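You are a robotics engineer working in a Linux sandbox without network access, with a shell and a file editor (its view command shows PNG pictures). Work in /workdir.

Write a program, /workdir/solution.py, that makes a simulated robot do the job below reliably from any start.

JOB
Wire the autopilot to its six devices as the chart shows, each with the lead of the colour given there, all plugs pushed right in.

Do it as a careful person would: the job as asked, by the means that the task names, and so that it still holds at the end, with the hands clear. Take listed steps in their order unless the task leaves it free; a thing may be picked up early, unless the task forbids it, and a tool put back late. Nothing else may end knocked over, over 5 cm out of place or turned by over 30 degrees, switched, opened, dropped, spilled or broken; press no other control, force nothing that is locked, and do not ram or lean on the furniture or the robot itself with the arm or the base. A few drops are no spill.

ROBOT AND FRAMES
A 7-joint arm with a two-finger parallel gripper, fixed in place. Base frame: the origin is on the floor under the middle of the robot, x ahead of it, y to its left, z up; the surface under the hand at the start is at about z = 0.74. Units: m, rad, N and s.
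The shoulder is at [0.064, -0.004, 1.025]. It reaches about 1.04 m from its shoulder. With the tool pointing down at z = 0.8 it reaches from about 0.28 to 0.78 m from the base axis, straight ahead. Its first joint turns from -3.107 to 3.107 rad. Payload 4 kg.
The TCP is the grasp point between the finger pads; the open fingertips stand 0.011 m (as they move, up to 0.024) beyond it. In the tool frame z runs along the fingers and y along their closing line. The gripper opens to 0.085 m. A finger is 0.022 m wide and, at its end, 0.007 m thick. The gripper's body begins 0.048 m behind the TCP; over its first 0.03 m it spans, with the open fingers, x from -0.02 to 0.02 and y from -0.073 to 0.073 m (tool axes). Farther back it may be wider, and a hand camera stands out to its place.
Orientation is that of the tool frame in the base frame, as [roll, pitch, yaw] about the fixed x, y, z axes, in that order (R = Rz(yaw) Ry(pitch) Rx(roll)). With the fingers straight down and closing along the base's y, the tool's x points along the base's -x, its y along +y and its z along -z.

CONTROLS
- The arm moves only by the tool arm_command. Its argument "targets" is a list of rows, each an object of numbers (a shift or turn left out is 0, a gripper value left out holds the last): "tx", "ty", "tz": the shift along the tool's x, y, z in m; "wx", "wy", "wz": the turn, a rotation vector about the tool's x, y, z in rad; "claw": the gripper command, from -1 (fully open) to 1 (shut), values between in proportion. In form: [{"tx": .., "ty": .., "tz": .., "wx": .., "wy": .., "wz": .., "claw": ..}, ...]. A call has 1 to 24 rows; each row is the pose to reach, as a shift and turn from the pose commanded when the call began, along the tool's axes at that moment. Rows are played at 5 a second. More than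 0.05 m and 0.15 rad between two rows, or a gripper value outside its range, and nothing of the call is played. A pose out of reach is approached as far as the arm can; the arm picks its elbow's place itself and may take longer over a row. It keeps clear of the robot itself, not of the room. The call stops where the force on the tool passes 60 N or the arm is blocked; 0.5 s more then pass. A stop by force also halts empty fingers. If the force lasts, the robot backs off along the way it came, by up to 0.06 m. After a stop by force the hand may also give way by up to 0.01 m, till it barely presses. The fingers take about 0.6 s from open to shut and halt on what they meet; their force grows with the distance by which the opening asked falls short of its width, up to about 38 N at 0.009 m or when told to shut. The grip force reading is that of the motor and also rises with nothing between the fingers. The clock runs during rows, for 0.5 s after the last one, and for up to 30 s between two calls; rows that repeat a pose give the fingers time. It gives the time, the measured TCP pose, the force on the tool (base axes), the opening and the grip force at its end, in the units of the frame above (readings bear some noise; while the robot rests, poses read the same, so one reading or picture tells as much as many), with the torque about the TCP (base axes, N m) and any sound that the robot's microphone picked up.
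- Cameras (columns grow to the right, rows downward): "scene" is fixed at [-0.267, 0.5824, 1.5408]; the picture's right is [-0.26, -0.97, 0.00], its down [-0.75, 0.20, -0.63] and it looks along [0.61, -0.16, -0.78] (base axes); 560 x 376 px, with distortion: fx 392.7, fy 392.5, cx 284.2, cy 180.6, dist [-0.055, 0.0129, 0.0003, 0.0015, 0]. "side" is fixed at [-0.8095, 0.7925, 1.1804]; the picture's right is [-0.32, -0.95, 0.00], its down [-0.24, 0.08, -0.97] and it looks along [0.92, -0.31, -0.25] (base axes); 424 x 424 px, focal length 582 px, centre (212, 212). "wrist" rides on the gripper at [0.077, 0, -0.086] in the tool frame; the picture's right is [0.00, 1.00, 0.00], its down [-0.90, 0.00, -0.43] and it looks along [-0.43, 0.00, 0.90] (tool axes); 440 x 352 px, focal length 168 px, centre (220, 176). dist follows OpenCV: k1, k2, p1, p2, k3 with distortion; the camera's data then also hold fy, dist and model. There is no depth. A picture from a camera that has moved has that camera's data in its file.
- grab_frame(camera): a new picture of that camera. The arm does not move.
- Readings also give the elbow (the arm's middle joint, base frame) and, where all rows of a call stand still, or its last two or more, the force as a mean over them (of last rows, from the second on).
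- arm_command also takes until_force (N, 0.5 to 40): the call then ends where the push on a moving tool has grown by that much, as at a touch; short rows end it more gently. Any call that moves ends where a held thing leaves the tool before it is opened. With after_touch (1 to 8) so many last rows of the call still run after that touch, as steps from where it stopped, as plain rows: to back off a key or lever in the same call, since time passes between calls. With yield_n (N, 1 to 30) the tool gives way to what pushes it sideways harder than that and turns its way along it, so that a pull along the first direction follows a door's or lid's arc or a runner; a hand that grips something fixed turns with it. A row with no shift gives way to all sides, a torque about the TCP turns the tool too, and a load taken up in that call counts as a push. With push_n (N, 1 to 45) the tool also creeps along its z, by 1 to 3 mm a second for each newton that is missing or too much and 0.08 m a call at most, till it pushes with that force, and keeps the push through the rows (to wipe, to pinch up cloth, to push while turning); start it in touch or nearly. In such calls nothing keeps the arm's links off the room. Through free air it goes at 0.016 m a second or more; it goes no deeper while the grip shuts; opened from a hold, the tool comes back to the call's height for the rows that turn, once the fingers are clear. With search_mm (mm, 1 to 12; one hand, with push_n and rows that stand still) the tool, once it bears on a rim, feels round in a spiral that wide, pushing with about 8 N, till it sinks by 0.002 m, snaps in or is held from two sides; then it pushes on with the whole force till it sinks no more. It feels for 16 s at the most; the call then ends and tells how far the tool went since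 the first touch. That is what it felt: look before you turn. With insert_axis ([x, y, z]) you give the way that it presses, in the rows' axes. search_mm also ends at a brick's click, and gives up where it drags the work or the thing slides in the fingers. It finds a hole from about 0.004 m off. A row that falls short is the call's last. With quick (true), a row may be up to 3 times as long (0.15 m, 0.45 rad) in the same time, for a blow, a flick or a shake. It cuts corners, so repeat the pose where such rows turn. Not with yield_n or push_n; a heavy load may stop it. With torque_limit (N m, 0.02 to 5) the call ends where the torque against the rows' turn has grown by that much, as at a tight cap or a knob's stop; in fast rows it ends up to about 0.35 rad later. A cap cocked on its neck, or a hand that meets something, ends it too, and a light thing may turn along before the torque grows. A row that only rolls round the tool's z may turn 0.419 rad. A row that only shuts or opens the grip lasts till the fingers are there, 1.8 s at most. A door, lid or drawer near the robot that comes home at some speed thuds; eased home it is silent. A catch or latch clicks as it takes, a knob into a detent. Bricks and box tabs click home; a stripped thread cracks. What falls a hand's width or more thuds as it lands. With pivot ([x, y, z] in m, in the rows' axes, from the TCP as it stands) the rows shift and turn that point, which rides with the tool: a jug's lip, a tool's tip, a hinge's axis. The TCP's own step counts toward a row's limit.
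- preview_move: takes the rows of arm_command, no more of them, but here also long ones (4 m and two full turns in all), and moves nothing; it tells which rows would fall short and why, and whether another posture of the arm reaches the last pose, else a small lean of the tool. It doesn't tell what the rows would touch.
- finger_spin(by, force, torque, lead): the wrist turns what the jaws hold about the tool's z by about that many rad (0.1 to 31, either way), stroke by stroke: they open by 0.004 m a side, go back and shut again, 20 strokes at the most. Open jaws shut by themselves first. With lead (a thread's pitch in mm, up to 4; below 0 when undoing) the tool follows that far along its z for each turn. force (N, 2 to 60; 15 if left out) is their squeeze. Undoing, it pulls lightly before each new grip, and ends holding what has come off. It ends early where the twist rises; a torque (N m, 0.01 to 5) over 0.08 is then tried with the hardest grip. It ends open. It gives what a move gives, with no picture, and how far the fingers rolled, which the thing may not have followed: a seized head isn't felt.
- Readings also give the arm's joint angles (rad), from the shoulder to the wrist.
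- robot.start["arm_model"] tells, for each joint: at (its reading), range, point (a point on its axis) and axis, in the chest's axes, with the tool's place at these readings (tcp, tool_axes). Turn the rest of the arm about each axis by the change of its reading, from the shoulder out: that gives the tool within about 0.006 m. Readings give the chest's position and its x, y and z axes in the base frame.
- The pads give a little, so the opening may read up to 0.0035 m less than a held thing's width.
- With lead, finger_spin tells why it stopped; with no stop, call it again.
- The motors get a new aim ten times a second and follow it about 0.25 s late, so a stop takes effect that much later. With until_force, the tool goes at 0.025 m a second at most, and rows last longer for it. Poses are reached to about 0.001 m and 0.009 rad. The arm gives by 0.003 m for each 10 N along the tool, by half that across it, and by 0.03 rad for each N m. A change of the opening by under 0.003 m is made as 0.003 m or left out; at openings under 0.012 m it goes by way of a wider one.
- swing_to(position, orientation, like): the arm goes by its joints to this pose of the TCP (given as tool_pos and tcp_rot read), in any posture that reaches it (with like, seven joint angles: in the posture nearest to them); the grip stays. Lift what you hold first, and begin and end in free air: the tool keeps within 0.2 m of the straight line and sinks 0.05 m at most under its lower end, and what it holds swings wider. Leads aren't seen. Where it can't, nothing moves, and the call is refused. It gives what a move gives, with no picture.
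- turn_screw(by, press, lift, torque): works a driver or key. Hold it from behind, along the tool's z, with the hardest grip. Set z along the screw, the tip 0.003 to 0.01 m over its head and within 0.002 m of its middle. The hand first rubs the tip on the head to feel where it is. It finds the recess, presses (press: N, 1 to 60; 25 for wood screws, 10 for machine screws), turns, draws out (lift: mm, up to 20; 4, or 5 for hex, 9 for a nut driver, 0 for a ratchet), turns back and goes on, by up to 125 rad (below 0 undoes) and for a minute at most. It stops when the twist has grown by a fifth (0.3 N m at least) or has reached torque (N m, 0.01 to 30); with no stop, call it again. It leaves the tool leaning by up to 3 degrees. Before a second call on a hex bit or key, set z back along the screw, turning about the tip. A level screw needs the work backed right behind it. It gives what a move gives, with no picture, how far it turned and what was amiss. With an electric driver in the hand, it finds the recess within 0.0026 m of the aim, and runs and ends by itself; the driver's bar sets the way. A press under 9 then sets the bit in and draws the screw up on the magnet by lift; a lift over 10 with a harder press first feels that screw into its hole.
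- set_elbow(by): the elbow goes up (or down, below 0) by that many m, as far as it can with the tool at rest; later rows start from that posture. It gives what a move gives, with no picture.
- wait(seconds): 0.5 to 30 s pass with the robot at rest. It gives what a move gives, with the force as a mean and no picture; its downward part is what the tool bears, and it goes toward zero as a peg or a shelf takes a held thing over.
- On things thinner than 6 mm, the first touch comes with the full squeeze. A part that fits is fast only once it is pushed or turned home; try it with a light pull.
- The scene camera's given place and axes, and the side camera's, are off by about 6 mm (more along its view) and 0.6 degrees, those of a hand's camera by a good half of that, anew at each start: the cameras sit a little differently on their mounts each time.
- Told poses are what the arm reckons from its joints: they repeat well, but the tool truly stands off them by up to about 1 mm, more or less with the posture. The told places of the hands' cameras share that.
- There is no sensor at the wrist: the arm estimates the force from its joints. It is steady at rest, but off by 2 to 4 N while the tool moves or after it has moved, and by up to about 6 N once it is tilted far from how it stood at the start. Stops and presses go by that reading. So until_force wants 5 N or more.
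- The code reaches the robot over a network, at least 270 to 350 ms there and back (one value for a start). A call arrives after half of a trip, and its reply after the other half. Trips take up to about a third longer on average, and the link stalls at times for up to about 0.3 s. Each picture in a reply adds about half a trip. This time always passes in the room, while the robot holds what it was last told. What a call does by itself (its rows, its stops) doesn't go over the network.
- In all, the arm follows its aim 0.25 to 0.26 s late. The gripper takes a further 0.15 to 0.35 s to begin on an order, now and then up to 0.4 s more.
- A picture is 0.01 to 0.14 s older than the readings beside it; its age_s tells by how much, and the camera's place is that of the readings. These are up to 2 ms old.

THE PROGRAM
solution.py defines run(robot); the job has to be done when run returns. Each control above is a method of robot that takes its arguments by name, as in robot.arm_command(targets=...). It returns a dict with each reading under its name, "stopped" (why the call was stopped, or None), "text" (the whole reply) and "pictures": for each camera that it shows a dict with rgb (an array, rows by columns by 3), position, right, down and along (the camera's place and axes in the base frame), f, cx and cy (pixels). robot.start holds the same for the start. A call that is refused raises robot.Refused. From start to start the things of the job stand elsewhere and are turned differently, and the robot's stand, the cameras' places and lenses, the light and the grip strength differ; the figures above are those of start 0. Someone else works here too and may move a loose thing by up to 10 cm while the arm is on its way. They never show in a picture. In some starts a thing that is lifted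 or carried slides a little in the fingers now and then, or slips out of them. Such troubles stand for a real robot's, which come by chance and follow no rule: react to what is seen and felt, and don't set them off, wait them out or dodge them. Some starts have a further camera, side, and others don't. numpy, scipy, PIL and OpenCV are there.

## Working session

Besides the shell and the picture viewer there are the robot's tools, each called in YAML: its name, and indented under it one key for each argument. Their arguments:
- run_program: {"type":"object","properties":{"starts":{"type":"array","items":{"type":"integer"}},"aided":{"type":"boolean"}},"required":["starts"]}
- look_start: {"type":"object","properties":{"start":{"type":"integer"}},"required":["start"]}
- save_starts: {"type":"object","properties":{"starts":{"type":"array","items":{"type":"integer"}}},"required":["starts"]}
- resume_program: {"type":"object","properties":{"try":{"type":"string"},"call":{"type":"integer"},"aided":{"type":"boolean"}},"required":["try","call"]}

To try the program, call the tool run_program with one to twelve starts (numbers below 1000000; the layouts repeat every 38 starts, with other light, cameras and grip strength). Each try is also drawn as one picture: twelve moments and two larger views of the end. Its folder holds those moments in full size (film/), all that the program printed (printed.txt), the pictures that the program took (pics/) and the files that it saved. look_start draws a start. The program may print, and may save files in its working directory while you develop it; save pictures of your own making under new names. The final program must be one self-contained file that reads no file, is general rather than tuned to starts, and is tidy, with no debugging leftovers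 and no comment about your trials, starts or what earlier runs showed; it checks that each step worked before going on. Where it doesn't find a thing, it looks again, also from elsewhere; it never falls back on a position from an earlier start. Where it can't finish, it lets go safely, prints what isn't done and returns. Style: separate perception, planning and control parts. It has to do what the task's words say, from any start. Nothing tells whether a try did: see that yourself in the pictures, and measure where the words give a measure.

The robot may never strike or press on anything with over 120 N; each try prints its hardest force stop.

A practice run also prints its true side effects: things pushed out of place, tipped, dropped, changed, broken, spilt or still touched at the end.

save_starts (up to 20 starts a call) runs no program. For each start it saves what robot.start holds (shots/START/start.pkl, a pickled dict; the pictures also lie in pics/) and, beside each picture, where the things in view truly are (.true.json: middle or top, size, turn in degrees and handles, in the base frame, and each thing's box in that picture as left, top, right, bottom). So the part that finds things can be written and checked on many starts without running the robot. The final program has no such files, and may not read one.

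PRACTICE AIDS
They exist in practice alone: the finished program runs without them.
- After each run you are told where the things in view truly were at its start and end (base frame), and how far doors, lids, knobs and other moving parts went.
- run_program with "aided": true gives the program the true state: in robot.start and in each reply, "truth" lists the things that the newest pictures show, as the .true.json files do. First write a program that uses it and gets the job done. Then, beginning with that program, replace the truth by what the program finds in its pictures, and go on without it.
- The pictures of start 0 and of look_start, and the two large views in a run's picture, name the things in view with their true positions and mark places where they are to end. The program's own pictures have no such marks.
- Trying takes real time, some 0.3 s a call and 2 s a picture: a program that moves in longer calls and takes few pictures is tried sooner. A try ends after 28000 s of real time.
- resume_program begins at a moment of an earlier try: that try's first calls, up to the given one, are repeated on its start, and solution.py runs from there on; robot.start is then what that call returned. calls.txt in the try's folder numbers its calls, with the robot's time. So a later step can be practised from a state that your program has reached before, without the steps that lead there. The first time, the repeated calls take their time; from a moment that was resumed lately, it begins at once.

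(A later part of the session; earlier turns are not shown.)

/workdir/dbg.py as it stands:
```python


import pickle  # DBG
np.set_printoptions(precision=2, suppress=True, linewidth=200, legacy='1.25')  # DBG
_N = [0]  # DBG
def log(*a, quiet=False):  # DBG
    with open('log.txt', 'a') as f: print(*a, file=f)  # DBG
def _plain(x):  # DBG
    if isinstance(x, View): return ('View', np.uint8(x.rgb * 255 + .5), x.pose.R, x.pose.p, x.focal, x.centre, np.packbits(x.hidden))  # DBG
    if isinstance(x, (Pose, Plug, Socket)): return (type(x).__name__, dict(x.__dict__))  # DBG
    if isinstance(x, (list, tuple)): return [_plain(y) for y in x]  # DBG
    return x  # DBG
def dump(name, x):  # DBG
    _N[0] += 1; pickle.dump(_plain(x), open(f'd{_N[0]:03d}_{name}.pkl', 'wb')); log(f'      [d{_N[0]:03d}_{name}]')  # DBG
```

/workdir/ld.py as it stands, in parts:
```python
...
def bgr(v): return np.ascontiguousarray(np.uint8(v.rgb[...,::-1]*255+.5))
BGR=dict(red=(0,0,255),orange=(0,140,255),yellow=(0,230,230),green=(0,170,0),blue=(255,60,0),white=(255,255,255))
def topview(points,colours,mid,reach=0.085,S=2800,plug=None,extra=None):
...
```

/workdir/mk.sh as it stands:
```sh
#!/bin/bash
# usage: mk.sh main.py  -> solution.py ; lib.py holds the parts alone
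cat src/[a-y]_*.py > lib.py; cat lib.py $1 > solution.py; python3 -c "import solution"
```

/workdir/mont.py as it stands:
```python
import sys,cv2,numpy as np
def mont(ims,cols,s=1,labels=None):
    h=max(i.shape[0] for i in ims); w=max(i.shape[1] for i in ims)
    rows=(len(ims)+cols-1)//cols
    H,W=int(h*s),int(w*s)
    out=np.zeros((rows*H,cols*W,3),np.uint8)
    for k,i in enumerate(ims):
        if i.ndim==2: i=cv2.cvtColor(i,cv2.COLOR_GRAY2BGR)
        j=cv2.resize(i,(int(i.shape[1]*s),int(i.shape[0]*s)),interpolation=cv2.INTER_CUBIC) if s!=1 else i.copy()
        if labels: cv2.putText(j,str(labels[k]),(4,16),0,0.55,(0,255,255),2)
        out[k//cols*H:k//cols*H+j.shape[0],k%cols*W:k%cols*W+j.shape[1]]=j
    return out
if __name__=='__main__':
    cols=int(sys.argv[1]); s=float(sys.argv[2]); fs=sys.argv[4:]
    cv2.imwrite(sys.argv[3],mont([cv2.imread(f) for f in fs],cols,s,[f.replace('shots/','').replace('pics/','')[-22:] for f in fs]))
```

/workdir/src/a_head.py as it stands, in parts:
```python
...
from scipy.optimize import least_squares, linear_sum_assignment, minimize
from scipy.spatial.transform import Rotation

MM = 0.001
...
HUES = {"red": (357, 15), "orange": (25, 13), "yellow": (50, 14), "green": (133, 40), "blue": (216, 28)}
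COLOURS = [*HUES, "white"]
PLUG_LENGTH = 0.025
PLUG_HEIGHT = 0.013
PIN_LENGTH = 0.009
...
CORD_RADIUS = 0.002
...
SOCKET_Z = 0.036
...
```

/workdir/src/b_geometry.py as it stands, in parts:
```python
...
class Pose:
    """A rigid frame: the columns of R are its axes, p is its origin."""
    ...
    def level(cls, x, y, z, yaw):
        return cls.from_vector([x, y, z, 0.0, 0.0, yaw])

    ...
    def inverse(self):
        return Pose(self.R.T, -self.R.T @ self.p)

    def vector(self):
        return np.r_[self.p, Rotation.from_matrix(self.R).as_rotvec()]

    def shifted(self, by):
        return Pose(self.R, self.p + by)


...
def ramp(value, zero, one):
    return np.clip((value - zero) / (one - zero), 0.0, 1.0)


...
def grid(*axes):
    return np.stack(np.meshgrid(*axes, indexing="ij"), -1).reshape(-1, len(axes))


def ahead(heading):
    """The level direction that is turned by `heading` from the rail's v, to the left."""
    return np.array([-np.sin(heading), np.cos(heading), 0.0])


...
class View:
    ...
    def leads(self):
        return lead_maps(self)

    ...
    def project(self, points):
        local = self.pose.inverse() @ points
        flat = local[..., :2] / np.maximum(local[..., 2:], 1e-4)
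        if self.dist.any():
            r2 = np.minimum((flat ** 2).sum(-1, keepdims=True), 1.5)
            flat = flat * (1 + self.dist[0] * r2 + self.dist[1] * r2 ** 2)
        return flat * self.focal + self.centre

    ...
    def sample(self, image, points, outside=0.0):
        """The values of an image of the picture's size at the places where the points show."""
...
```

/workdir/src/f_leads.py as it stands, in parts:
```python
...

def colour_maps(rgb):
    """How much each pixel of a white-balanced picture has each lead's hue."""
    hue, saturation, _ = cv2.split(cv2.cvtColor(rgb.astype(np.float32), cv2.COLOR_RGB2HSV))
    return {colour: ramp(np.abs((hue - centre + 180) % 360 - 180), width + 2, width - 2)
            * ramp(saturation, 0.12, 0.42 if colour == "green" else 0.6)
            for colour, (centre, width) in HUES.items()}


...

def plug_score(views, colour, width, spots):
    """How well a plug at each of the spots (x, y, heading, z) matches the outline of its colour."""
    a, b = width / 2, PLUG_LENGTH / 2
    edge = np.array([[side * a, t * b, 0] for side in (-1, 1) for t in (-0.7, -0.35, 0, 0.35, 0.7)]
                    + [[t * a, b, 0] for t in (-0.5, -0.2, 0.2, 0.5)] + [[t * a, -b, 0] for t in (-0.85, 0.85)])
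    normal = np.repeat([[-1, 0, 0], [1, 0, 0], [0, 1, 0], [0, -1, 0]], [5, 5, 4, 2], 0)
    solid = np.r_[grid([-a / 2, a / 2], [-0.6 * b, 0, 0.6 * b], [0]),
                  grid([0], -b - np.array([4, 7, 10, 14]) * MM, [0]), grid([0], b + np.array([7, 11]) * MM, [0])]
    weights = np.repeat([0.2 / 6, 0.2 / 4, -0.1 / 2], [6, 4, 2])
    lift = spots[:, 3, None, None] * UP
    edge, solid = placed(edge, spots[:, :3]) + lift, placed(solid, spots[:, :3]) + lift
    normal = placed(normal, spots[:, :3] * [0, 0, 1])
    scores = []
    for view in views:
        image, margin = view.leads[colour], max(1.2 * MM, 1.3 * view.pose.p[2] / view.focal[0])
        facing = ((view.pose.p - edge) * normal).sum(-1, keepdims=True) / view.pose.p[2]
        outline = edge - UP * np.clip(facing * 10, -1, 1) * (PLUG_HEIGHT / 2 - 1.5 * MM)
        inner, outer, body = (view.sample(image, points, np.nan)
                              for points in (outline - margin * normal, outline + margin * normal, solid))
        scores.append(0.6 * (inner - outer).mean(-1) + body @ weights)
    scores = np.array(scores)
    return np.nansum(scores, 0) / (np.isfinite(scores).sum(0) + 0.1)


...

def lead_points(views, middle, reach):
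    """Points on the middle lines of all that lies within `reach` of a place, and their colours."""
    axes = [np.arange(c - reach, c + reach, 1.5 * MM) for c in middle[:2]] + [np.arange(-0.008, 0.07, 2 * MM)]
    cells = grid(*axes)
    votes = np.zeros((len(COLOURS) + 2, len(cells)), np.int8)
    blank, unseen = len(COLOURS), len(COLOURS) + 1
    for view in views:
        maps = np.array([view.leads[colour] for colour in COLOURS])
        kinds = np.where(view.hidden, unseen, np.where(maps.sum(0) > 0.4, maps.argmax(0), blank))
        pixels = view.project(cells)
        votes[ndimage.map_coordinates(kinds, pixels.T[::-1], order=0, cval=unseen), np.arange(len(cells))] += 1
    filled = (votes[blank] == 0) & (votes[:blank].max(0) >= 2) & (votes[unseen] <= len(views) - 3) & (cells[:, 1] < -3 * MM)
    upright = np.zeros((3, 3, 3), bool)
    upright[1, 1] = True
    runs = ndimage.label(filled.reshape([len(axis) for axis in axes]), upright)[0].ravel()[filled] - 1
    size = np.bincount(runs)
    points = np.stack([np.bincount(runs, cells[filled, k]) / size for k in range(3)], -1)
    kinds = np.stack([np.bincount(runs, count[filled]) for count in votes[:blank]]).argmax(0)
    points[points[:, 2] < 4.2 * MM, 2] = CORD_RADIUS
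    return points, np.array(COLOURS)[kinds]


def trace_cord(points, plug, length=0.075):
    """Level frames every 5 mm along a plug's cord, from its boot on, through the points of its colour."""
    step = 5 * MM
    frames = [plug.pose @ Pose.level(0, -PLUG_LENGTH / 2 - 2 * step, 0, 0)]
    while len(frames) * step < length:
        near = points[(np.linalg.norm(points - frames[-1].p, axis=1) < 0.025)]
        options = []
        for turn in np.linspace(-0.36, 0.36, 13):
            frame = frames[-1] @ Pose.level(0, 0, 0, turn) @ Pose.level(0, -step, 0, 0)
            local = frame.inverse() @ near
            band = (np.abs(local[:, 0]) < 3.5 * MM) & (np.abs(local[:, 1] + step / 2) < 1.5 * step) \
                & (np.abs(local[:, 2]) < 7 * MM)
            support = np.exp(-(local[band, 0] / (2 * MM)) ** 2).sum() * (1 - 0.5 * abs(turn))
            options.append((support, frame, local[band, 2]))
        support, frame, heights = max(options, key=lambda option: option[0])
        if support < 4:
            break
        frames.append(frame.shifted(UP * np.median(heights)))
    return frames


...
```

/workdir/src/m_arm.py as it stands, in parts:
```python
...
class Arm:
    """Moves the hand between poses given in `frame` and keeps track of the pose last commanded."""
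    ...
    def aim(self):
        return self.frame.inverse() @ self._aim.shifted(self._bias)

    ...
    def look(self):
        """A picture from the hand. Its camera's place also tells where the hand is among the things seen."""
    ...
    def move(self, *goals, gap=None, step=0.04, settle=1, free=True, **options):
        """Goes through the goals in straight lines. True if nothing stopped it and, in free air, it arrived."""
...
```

View /workdir/v/a.png

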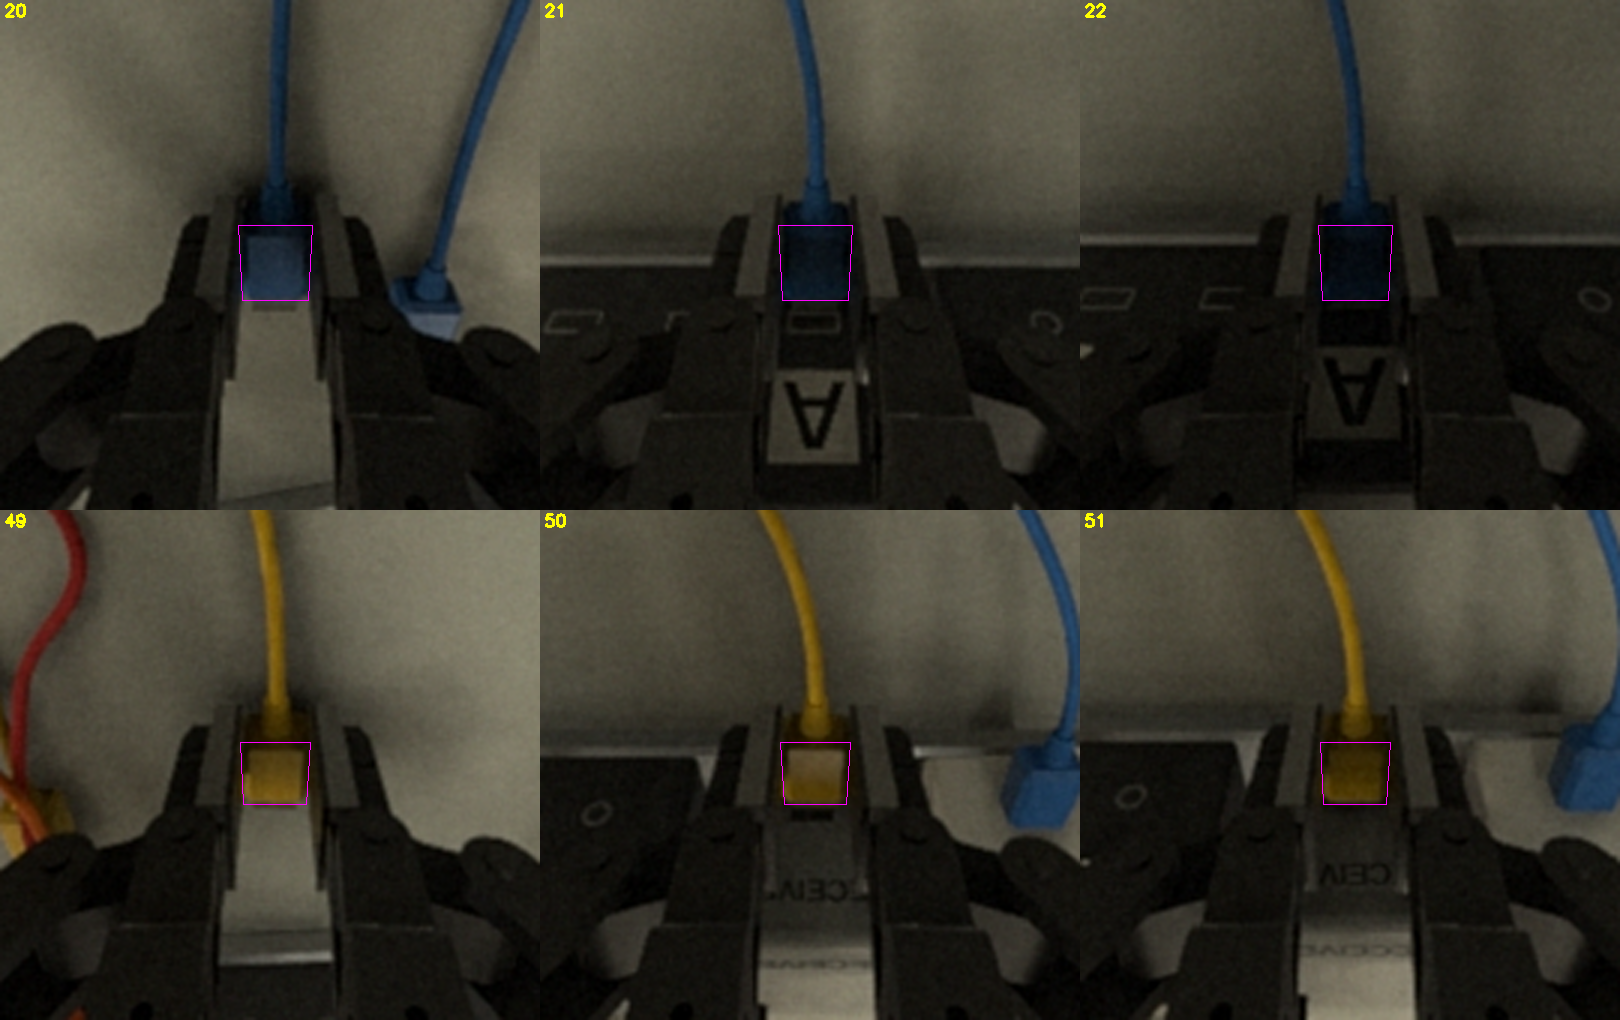

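```bash
cd /workdir && tail -32 runs/011_start5/calls.txt | cut -c1-170; cat dev.py | head -40
```

```text
370 619.6 s arm_command
371 620.0 s grab_frame
372 622.0 s arm_command
373 622.3 s grab_frame
374 624.5 s arm_command
375 624.8 s grab_frame
376 627.5 s arm_command
377 628.8 s arm_command
378 629.1 s grab_frame
379 632.5 s arm_command
380 634.4 s arm_command
381 634.8 s grab_frame
382 636.8 s arm_command
383 640.0 s arm_command
384 641.6 s arm_command
385 642.0 s grab_frame
386 644.0 s arm_command
387 644.4 s grab_frame
388 661.6 s arm_command
389 662.8 s arm_command
390 664.1 s arm_command
391 665.3 s arm_command
392 666.5 s arm_command
393 667.8 s arm_command
394 669.0 s arm_command
395 670.3 s arm_command
396 671.5 s arm_command
397 673.0 s arm_command
398 676.6 s arm_command
399 678.5 s arm_command
400 680.4 s arm_command
401 681.9 s arm_command
import numpy as np, cv2, json, pickle
def load(png):
    c=json.load(open(png[:-4]+'.json'))
    for k in ('position','right','down','along','dist'):
        if k in c: c[k]=np.array(c[k],float)
    c['rgb']=cv2.imread(png)[:,:,::-1].copy()
    return c
def Rc(c):
    R=np.array([c['right'],c['down'],c['along']]); u,_,v=np.linalg.svd(R); return u@v
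def K(c): return np.array([[c['f'],0,c['cx']],[0,c.get('fy',c['f']),c['cy']],[0,0,1.]])
def ray(c,uv):
    n=cv2.undistortPoints(np.array(uv,float).reshape(-1,1,2),K(c),c.get('dist',np.zeros(5))).reshape(-1,2)
    return np.c_[n,np.ones(len(n))]@Rc(c)
def onz(c,uv,z):
    d=ray(c,uv); return c['position']+d*((z-c['position'][2])/d[:,2:3])
def proj(c,P):
    q=(np.array(P,float).reshape(-1,3)-c['position'])@Rc(c).T
    return cv2.projectPoints(q,np.zeros(3),np.zeros(3),K(c),c.get('dist',np.zeros(5)))[0].reshape(-1,2)
def tri(obs):
    A=np.zeros((3,3));b=np.zeros(3)
    for c,uv in obs:
        d=ray(c,uv)[0]; d/=np.linalg.norm(d); M=np.eye(3)-np.outer(d,d); A+=M; b+=M@c['position']
    return np.linalg.solve(A,b)
```

```bash
cd /workdir && cat > xp.py <<'EOF'
import pickle,glob
np.set_printoptions(precision=2,suppress=True,linewidth=200,legacy='1.25')
def log(*a,**k):
    with open('log.txt','a') as f: print(*a,file=f)
def dump(*a): pass
def un(x):
    if isinstance(x,tuple) and x and isinstance(x[0],str) and x[0]=='View': return None
    if isinstance(x,tuple) and len(x)==2 and isinstance(x[0],str) and isinstance(x[1],dict): return globals()[x[0]](**x[1])
    if isinstance(x,(list,tuple)): return [un(y) for y in x]
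    return x
def load(run,n): return un(pickle.load(open(glob.glob(f'/workdir/runs/{run}/d{n:03d}_*.pkl')[0],'rb')))
EOF
cat xp.py - > e5.py <<'EOF'
def run(robot):
    arm=Arm(robot); arm.frame,arm.camera_offset=load('011_start5',1)
    _,held,pose,socket,_=load('011_start5',50)
    arm.look()
    pin=held@[0,PLUG_LENGTH/2+PIN_LENGTH,0]; rest=arm.force
    def st(tag):
        arm.look(); best=None
        for t in arm.last['truth']:
            if 'yellow plug' in t['name']:
                p=arm.frame.inverse()@np.array(t['centre'])-[socket.u,-0.017,SOCKET_Z]
                if best is None or np.linalg.norm(p)<np.linalg.norm(best[0]): best=(p,t)
        log(tag,'aim',(arm.aim@pin-[socket.u,0,SOCKET_Z])*1e3,'tip',(arm.pose@pin-[socket.u,0,SOCKET_Z])*1e3,'rot',(arm.pose@held).vector()[3:]*57.3,'F',arm.force-rest,'M',arm.frame.R.T@arm.reply['moment'],'true',best[0]*1e3,best[1]['tilt'],round(best[1]['yaw']-np.degrees(arm.frame.vector()[5]),1),arm.gap,arm.heard)
    st('start')
    base=Pose.level(socket.u,-PLUG_LENGTH/2-PIN_LENGTH,SOCKET_Z,0)@held.inverse()
    for d in (-3,-1,1,3,5,7,10,13,16,19,22,25,28):
        arm.move(base.shifted([0,d*MM,0]),free=False,step=0.004); st(d)
        if 'snap' in arm.heard: break
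EOF
./mk.sh e5.py
```

```text
(no output)
```

resume_program:
  try: "011_start5"
  call: 384
  aided: true

```text
start 5: the program ran to its end; ended at 676 s after 33 calls; force stops 0; side effects: none; picture: runs/012_start5/film.png
truly, at the start (base frame, m): blue lead middle [0.375, 0.19, 0.742]; blue plug middle [0.468, 0.124, 0.746], turned -115.0 degrees; blue plug middle [0.486, 0.162, 0.746], turned -115.0 degrees; yellow lead middle [0.374, -0.038, 0.742]; yellow plug middle [0.481, -0.081, 0.746], turned -101.0 degrees; yellow plug middle [0.489, -0.039, 0.746], turned -101.0 degrees; white lead middle [0.382, 0.351, 0.742]; white plug middle [0.473, 0.28, 0.746], turned -117.0 degrees; white plug middle [0.492, 0.317, 0.746], turned -117.0 degrees; green lead middle [0.383, -0.324, 0.742]; green plug middle [0.483, -0.268, 0.746], turned -71.0 degrees; green plug middle [0.496, -0.308, 0.746], turned -71.0 degrees; orange lead middle [0.43, 0.062, 0.742]; orange plug middle [0.543, 0.082, 0.746], turned -90.0 degrees; orange plug middle [0.543, 0.04, 0.746], turned -90.0 degrees; red lead middle [0.367, -0.124, 0.742]
truly, at the end (base frame, m): blue lead middle [0.461, 0.173, 0.757]; blue plug middle [0.562, 0.075, 0.776], turned -91.0 degrees; blue plug middle [0.562, 0.27, 0.776], turned -90.0 degrees; yellow lead middle [0.374, -0.038, 0.742]; yellow plug middle [0.481, -0.081, 0.746], turned -101.0 degrees; yellow plug middle [0.489, -0.039, 0.746], turned -101.0 degrees; white lead middle [0.373, 0.357, 0.741]; white plug middle [0.456, 0.299, 0.746], turned -102.0 degrees; white plug middle [0.492, 0.317, 0.746], turned -117.0 degrees; green lead middle [0.375, -0.335, 0.742]; green plug middle [0.46, -0.274, 0.746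], turned -73.0 degrees; green plug middle [0.496, -0.308, 0.746], turned -71.0 degrees; orange lead middle [0.453, -0.163, 0.76]; orange plug middle [0.562, -0.095, 0.776], turned -90.0 degrees; orange plug middle [0.561, -0.225, 0.776], turned -91.0 degrees; red lead middle [0.331, -0.162, 0.742]
```

```bash
cd /workdir && cut -c1-250 runs/012_start5/log.txt; head -5 runs/012_start5/calls.txt; tail -3 runs/012_start5/calls.txt; cat runs/012_start5/printed.txt
```

```text
start aim [ 270.97 -356.33  140.57] tip [ 270.97 -356.33  140.57] rot [ 1.01 -1.11 19.48] F [0. 0. 0.] M [0.31 0.14 0.01] true [245.97 -63.18 -29.82] 90 -10.4 0.0 
-3 aim [ 0.1 -3.  -0. ] tip [ 270.88 -356.36  140.57] rot [ 0.99 -1.   19.57] F [0.  0.  0.1] M [0.32 0.16 0.02] true [245.97 -63.18 -29.82] 90 -10.4 0.0 
-1 aim [ 0.   -0.91 -0.61] tip [ 270.32 -354.29  140.35] rot [ 0.99 -1.   19.62] F [ 0.31 -0.6   0.1 ] M [0.37 0.19 0.03] true [245.97 -63.18 -29.82] 90 -10.4 0.0 
1 aim [-0.17  0.89  0.48] tip [ 269.6  -352.78  141.63] rot [ 1.01 -1.11 19.6 ] F [ 0.3  0.4 -0.5] M [0.23 0.16 0.1 ] true [245.97 -63.18 -29.82] 90 -10.4 0.0 
3 aim [ 0.26  2.88 -0.01] tip [ 269.28 -350.73  141.02] rot [ 0.99 -1.   19.62] F [ 1.1   0.11 -0.7 ] M [0.27 0.34 0.14] true [245.97 -63.18 -29.82] 90 -10.4 0.0 
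5 aim [-0.23  5.53 -0.14] tip [ 267.73 -348.51  140.97] rot [ 0.99 -1.   19.62] F [ 1.2   0.11 -1.  ] M [0.25 0.31 0.13] true [245.97 -63.18 -29.82] 90 -10.4 0.0 
7 aim [ 0.31  6.37 -0.05] tip [ 267.23 -347.55  140.82] rot [ 0.99 -1.   19.62] F [ 0.5   0.31 -0.3 ] M [0.17 0.18 0.11] true [245.97 -63.18 -29.82] 90 -10.4 0.0 
10 aim [-0.38 10.21 -0.19] tip [ 266.24 -343.8   140.93] rot [ 1.01 -1.11 19.48] F [0.8  0.01 0.2 ] M [0.23 0.22 0.04] true [245.97 -63.18 -29.82] 90 -10.4 0.0 
13 aim [ 0.31 13.04 -0.15] tip [ 265.45 -340.99  140.78] rot [ 1.01 -1.11 19.6 ] F [ 1.01 -0.49 -0.8 ] M [0.36 0.24 0.12] true [245.97 -63.18 -29.82] 90 -10.4 0.0 
16 aim [-0.4  15.98  0.58] tip [ 264.4  -338.43  141.96] rot [ 1.   -1.05 19.61] F [ 0.3  0.2 -1.4] M [0.23 0.18 0.05] true [245.97 -63.18 -29.82] 90 -10.4 0.0 
19 aim [ 0.28 18.89 -0.21] tip [ 263.68 -335.74  140.95] rot [ 1.01 -1.11 19.6 ] F [-0.8   0.29 -0.8 ] M [0.29 0.01 0.01] true [245.97 -63.18 -29.82] 90 -10.4 0.0 
22 aim [ 0.1  21.82  0.22] tip [ 262.46 -332.74  141.07] rot [ 0.99 -1.   19.51] F [-1.21  0.89  0.3 ] M [ 0.08 -0.07  0.01] true [245.97 -63.18 -29.82] 90 -10.4 0.0 
25 aim [-0.3  25.49 -0.11] tip [ 261.1  -329.97  141.05] rot [ 1.   -1.05 19.61] F [-1.82  2.08  0.5 ] M [-0.12 -0.18 -0.01] true [245.97 -63.18 -29.82] 90 -10.4 0.0 
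28 aim [ 0.38 27.69  0.09] tip [ 260.45 -327.29  141.14] rot [ 1.   -1.05 19.61] F [-2.01  0.68  0.9 ] M [ 0.06 -0.13  0.02] true [245.97 -63.18 -29.82] 90 -10.4 0.0 
1 1.3 s arm_command
2 11.1 s swing_to
3 14.9 s swing_to
4 17.3 s arm_command
5 17.6 s grab_frame
415 673.9 s grab_frame
416 675.3 s arm_command
417 675.7 s grab_frame
```

View /workdir/runs/012_start5/film.png

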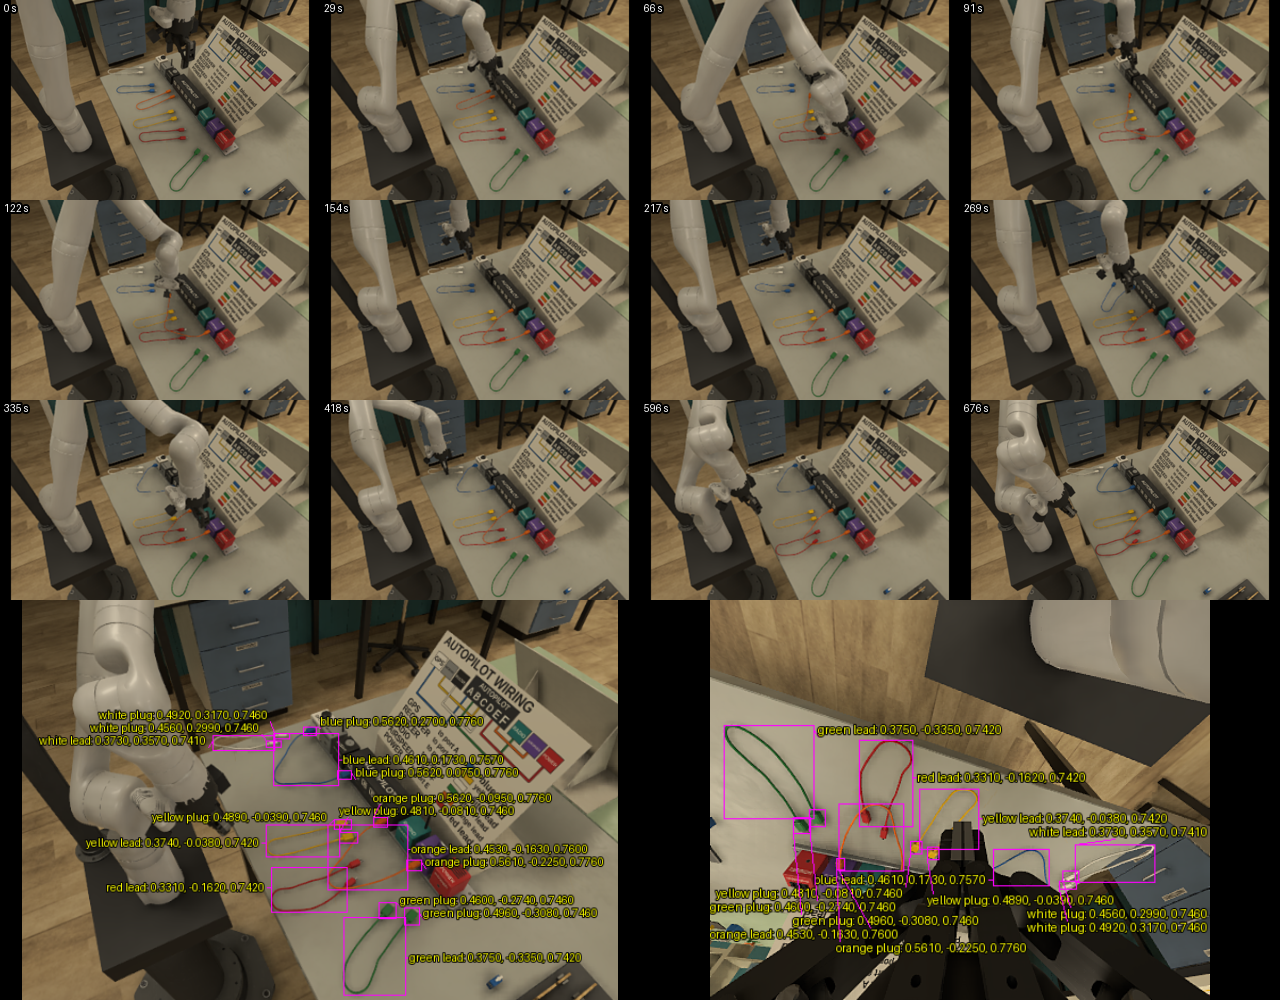

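```bash
cd /workdir && cat > t22.py <<'EOF'
from ld import *
ims=[]
for n in (29,33):
    views,plug=load('011_start5',n)
    K=[]
    for v in views:
        maps=np.array([v.leads[c] for c in COLOURS]); k=np.where(np.nan_to_num(maps).sum(0)>0.4,np.nan_to_num(maps).argmax(0),6)
        pal=np.array([BGR[c] for c in COLOURS]+[(60,60,60)],np.uint8)
        x,y=np.int32(v.project(plug.p)); x=np.clip(x,90,350); y=np.clip(y,110,230)
        ims.append(bgr(v)[y-110:y+40,x-90:x+90]); K.append(pal[k][y-110:y+40,x-90:x+90])
    ims+=K
cv2.imwrite('v/a.png',mont(ims,6,1.7))
EOF
python3 t22.py
```

```text
(no output)
```

View /workdir/v/a.png

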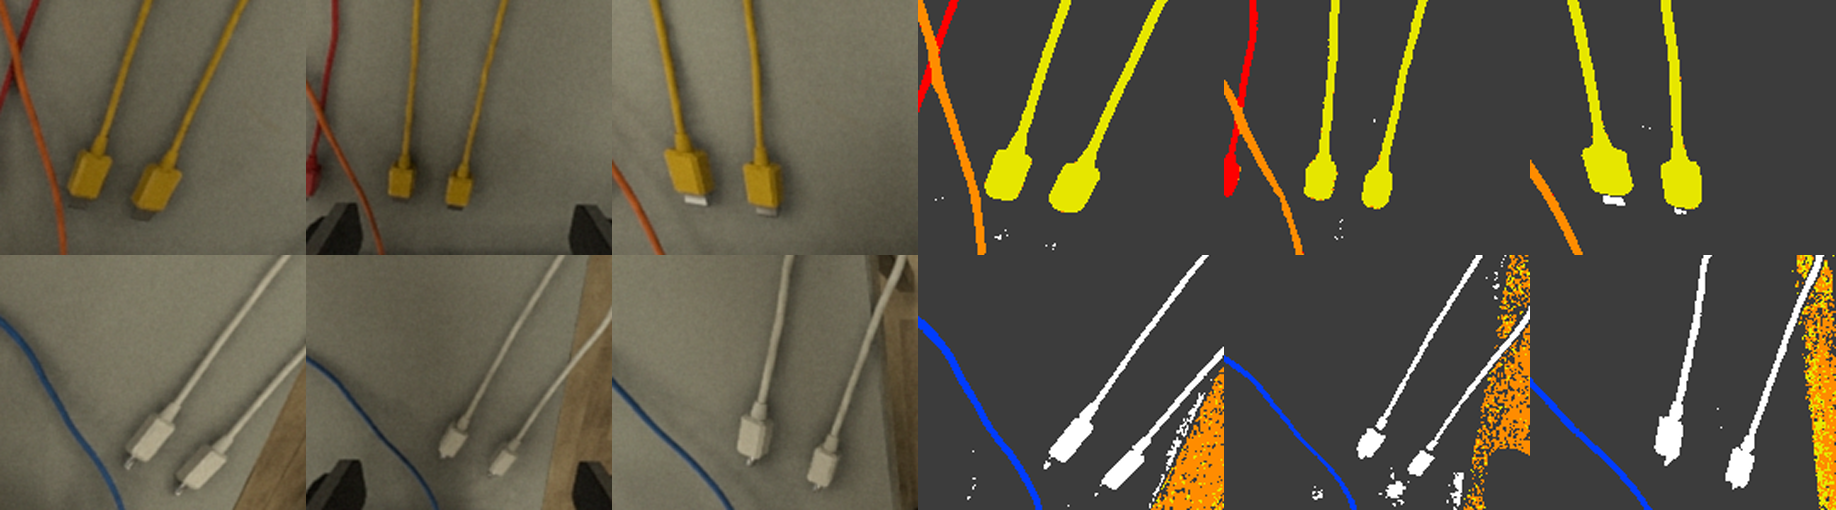

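```bash
cd /workdir && python3 - <<'EOF'
import re
s=open('src/f_leads.py').read()
a=s.index('def colour_maps'); b=s.index('def plug_score')
s=s[:a]+'''def surroundings(image, size):
    """The median about each pixel, for values from 0 to 2.5."""
    return cv2.medianBlur(np.uint8(np.clip(image * 100, 0, 255)), size).astype(np.float32) / 100


def hue_maps(hue, saturation):
    """How much each pixel has each lead's hue."""
    return {colour: ramp(np.abs((hue - centre + 180) % 360 - 180), width + 2, width - 2)
            * ramp(saturation, 0.12, 0.42 if colour == "green" else 0.6)
            for colour, (centre, width) in HUES.items()}


def lead_maps(view):
    """For each lead's colour, how much each pixel stands out in it; NaN where the hand hides the table."""
    table = grid(np.arange(-0.34, 0.34, 0.005), np.arange(-0.26, -0.01, 0.005), [0])
    rgb = view.rgb / np.nanmedian(view.sample(np.where(view.hidden[..., None], np.nan, view.rgb), table, np.nan), 0)
    hue, saturation, _ = cv2.split(cv2.cvtColor(rgb.astype(np.float32), cv2.COLOR_RGB2HSV))
    backdrop = np.maximum(surroundings(saturation * ~view.hidden, 61) - 0.08, 0)
    maps = hue_maps(hue, saturation - backdrop)
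    pale = rgb.min(2)
    coloured = sum(hue_maps(hue, saturation).values()) > 0.2
    ground = surroundings(np.where(coloured | view.hidden, 1, pale), 41)
    maps["white"] = ramp(pale / np.maximum(ground, 0.6), 1.06, 1.24) * ~coloured
    return {colour: np.where(view.hidden, np.nan, m).astype(np.float32) for colour, m in maps.items()}


'''+s[b:]
a=s.index('def lead_points'); b=s.index('def trace_cord')
s=s[:a]+'''def pixel_kinds(view, points):
    """What each point's pixel shows: the number of a lead's colour, BARE or UNSEEN."""
    maps = np.array([view.leads[colour] for colour in COLOURS])
    kinds = np.where(view.hidden, UNSEEN, np.where(maps.sum(0) > 0.4, maps.argmax(0), BARE)).astype(np.int8)
    return ndimage.map_coordinates(kinds, view.project(points).T[::-1], order=0, cval=UNSEEN)


def accounted_for(view, points, kinds, known_points, known_kinds):
    """Which of the points show in the pixels of known points of their own colour."""
    def where(points, kinds):
        columns, rows = np.clip(np.round(view.project(points)), 0, np.array(view.hidden.shape[::-1]) - 1).astype(int).T
        return kinds, rows, columns

    taken = np.zeros((len(COLOURS), *view.hidden.shape), bool)
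    taken[where(known_points, known_kinds)] = True
    return ndimage.binary_dilation(taken, np.ones((1, 3, 3)))[where(points, kinds)]


def lead_points(views, middle, reach):
    """Points on the middle lines of all leads within `reach` of a place, and their colours.

    They are the middles of upright runs of cells that no view shows to be empty. A run off
    the table counts only if two views show it apart from what lies on the table.
    """
    cells = grid(*[np.arange(c - reach, c + reach, 1.5 * MM) for c in middle[:2]], np.arange(-0.008, 0.07, 2 * MM))
    seen = np.array([pixel_kinds(view, cells) for view in views])
    votes = np.array([(seen == kind).sum(0) for kind in range(UNSEEN + 1)])
    filled = np.flatnonzero((votes[BARE] == 0) & (votes[:BARE].max(0) >= 2) & (votes[UNSEEN] <= len(views) - 3)
                            & (cells[:, 1] < -3 * MM))
    cells, kinds = cells[filled], votes[:BARE, filled].argmax(0)
    first = (np.diff(filled, prepend=-2) > 1) | (np.diff(kinds, prepend=-1) != 0) | (np.diff(cells[:, 2], prepend=1) < 0)
    run = np.cumsum(first) - 1
    points = (cells[first] + cells[np.roll(first, -1)]) / 2
    lying = cells[first, 2] < 5 * MM
    low = lying[run] & (np.abs(cells[:, 2] - PLUG_HEIGHT / 2) < 7 * MM)
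    apart = sum((pixel_kinds(view, points) == kinds[first]) & ~accounted_for(view, points, kinds[first], cells[low], kinds[low])
                for view in views)
    points[points[:, 2] < 4.2 * MM, 2] = CORD_RADIUS
    real = lying | (apart >= 2)
    return points[real], np.array(COLOURS)[kinds[first][real]]


'''+s[b:]
open('src/f_leads.py','w').write(s)
s=open('src/a_head.py').read()
s=s.replace('COLOURS = [*HUES, "white"]\n','COLOURS = [*HUES, "white"]\nBARE, UNSEEN = len(COLOURS), len(COLOURS) + 1\n')
open('src/a_head.py','w').write(s)
EOF
./mk.sh dbg.py; cat > t20.py <<'EOF'
from ld import *
import time
ims=[]
run=sys.argv[1]
for n in map(int,sys.argv[2:]):
    views,plug=load(run,n)
    u,v,_=plug.p-0.015*ahead(plug.heading)
    t=time.time(); pts,col=lead_points(views,[u,v],0.085); 
    ims+= [topview(pts,col,[u,v],plug=plug,S=2000)]
print(time.time()-t)
cv2.imwrite('v/a.png',mont(ims,5,1,sys.argv[2:]))
EOF
python3 t20.py 011_start5 3 8 15 17 29 31 33 35 40 48
```

```text
0.2591245174407959
```

View /workdir/v/a.png

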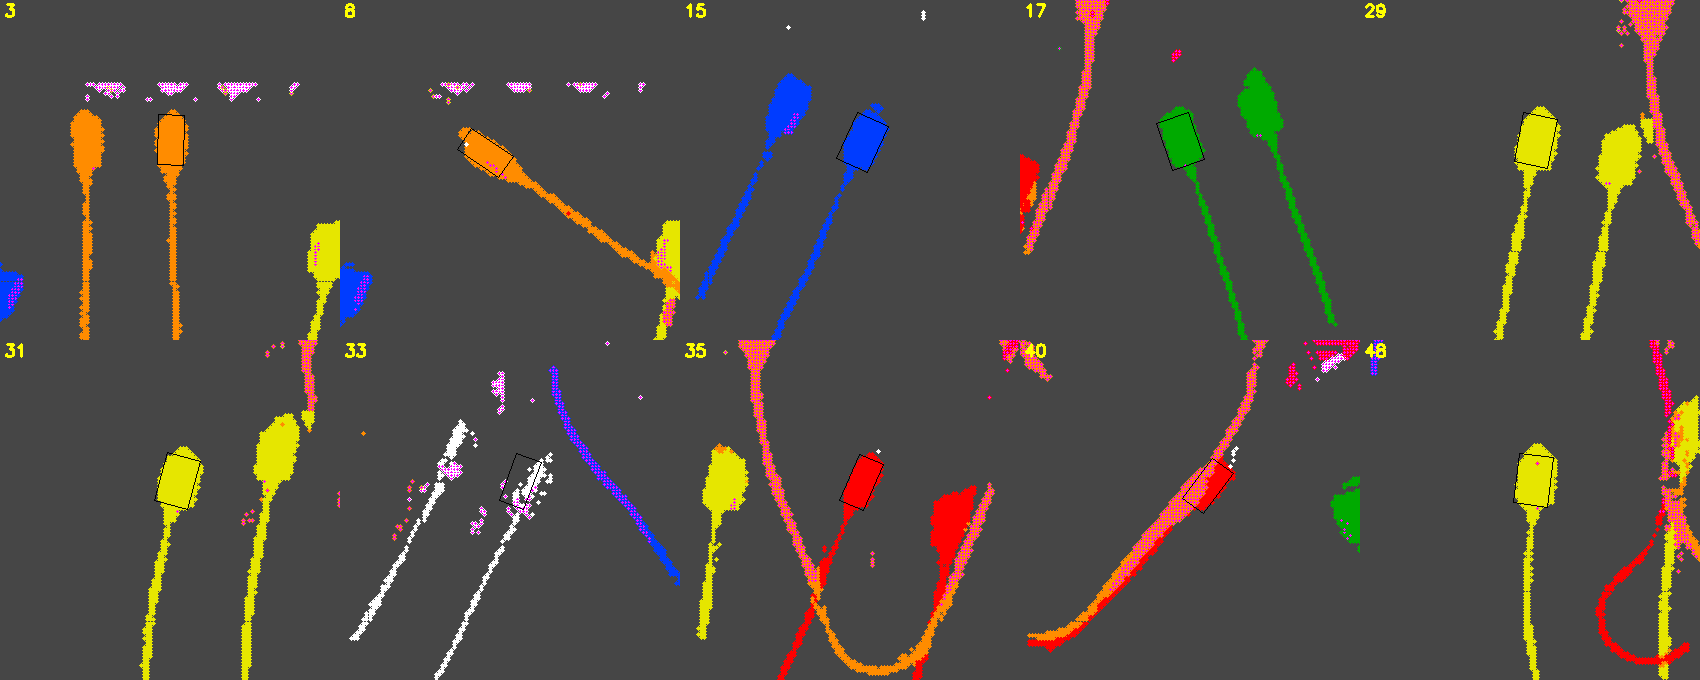

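```bash
cd /workdir && python3 - <<'EOF'
s=open('src/f_leads.py').read()
s=s.replace('''def lead_points(views, middle, reach):''','''def lead_points(views, middle, reach, hanging):''')
s=s.replace('''    They are the middles of upright runs of cells that no view shows to be empty. A run off
    the table counts only if two views show it apart from what lies on the table.
''','''    They are the middles of upright runs of cells that no view shows to be empty. A run off
    the table counts only if two views show it apart from what lies on the table, and high up
    only for the colours of the leads that are `hanging` from a socket.
''')
s=s.replace('''    real = lying | (apart >= 2)
    return points[real], np.array(COLOURS)[kinds[first][real]]
''','''    colours = np.array(COLOURS)[kinds[first]]
    real = (lying | (apart >= 2)) & ((points[:, 2] < 0.02) | np.isin(colours, hanging) & (points[:, 1] < -PLUG_LENGTH))
    real[real] = cKDTree(points[real]).query_ball_point(points[real], 6 * MM, return_length=True) >= 8
    return points[real], colours[real]
''')
open('src/f_leads.py','w').write(s)
s=open('src/a_head.py').read()
s=s.replace('from scipy.spatial.transform','from scipy.spatial import cKDTree\nfrom scipy.spatial.transform')
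open('src/a_head.py','w').write(s)
EOF
./mk.sh dbg.py; cat > t23.py <<'EOF'
from ld import *
for n,mid in ((28,[-0.18,-0.1]),(14,[0.15,-0.1]),(47,[0.15,-0.1])):
    views=load('011_start5',n)
    cv2.imwrite(f'v/s{n}.png',mont([bgr(v) for v in views],3,1))
EOF
python3 t23.py; python3 mont.py 1 1 v/a.png v/s28.png v/s47.png
```

```text
(no output)
```

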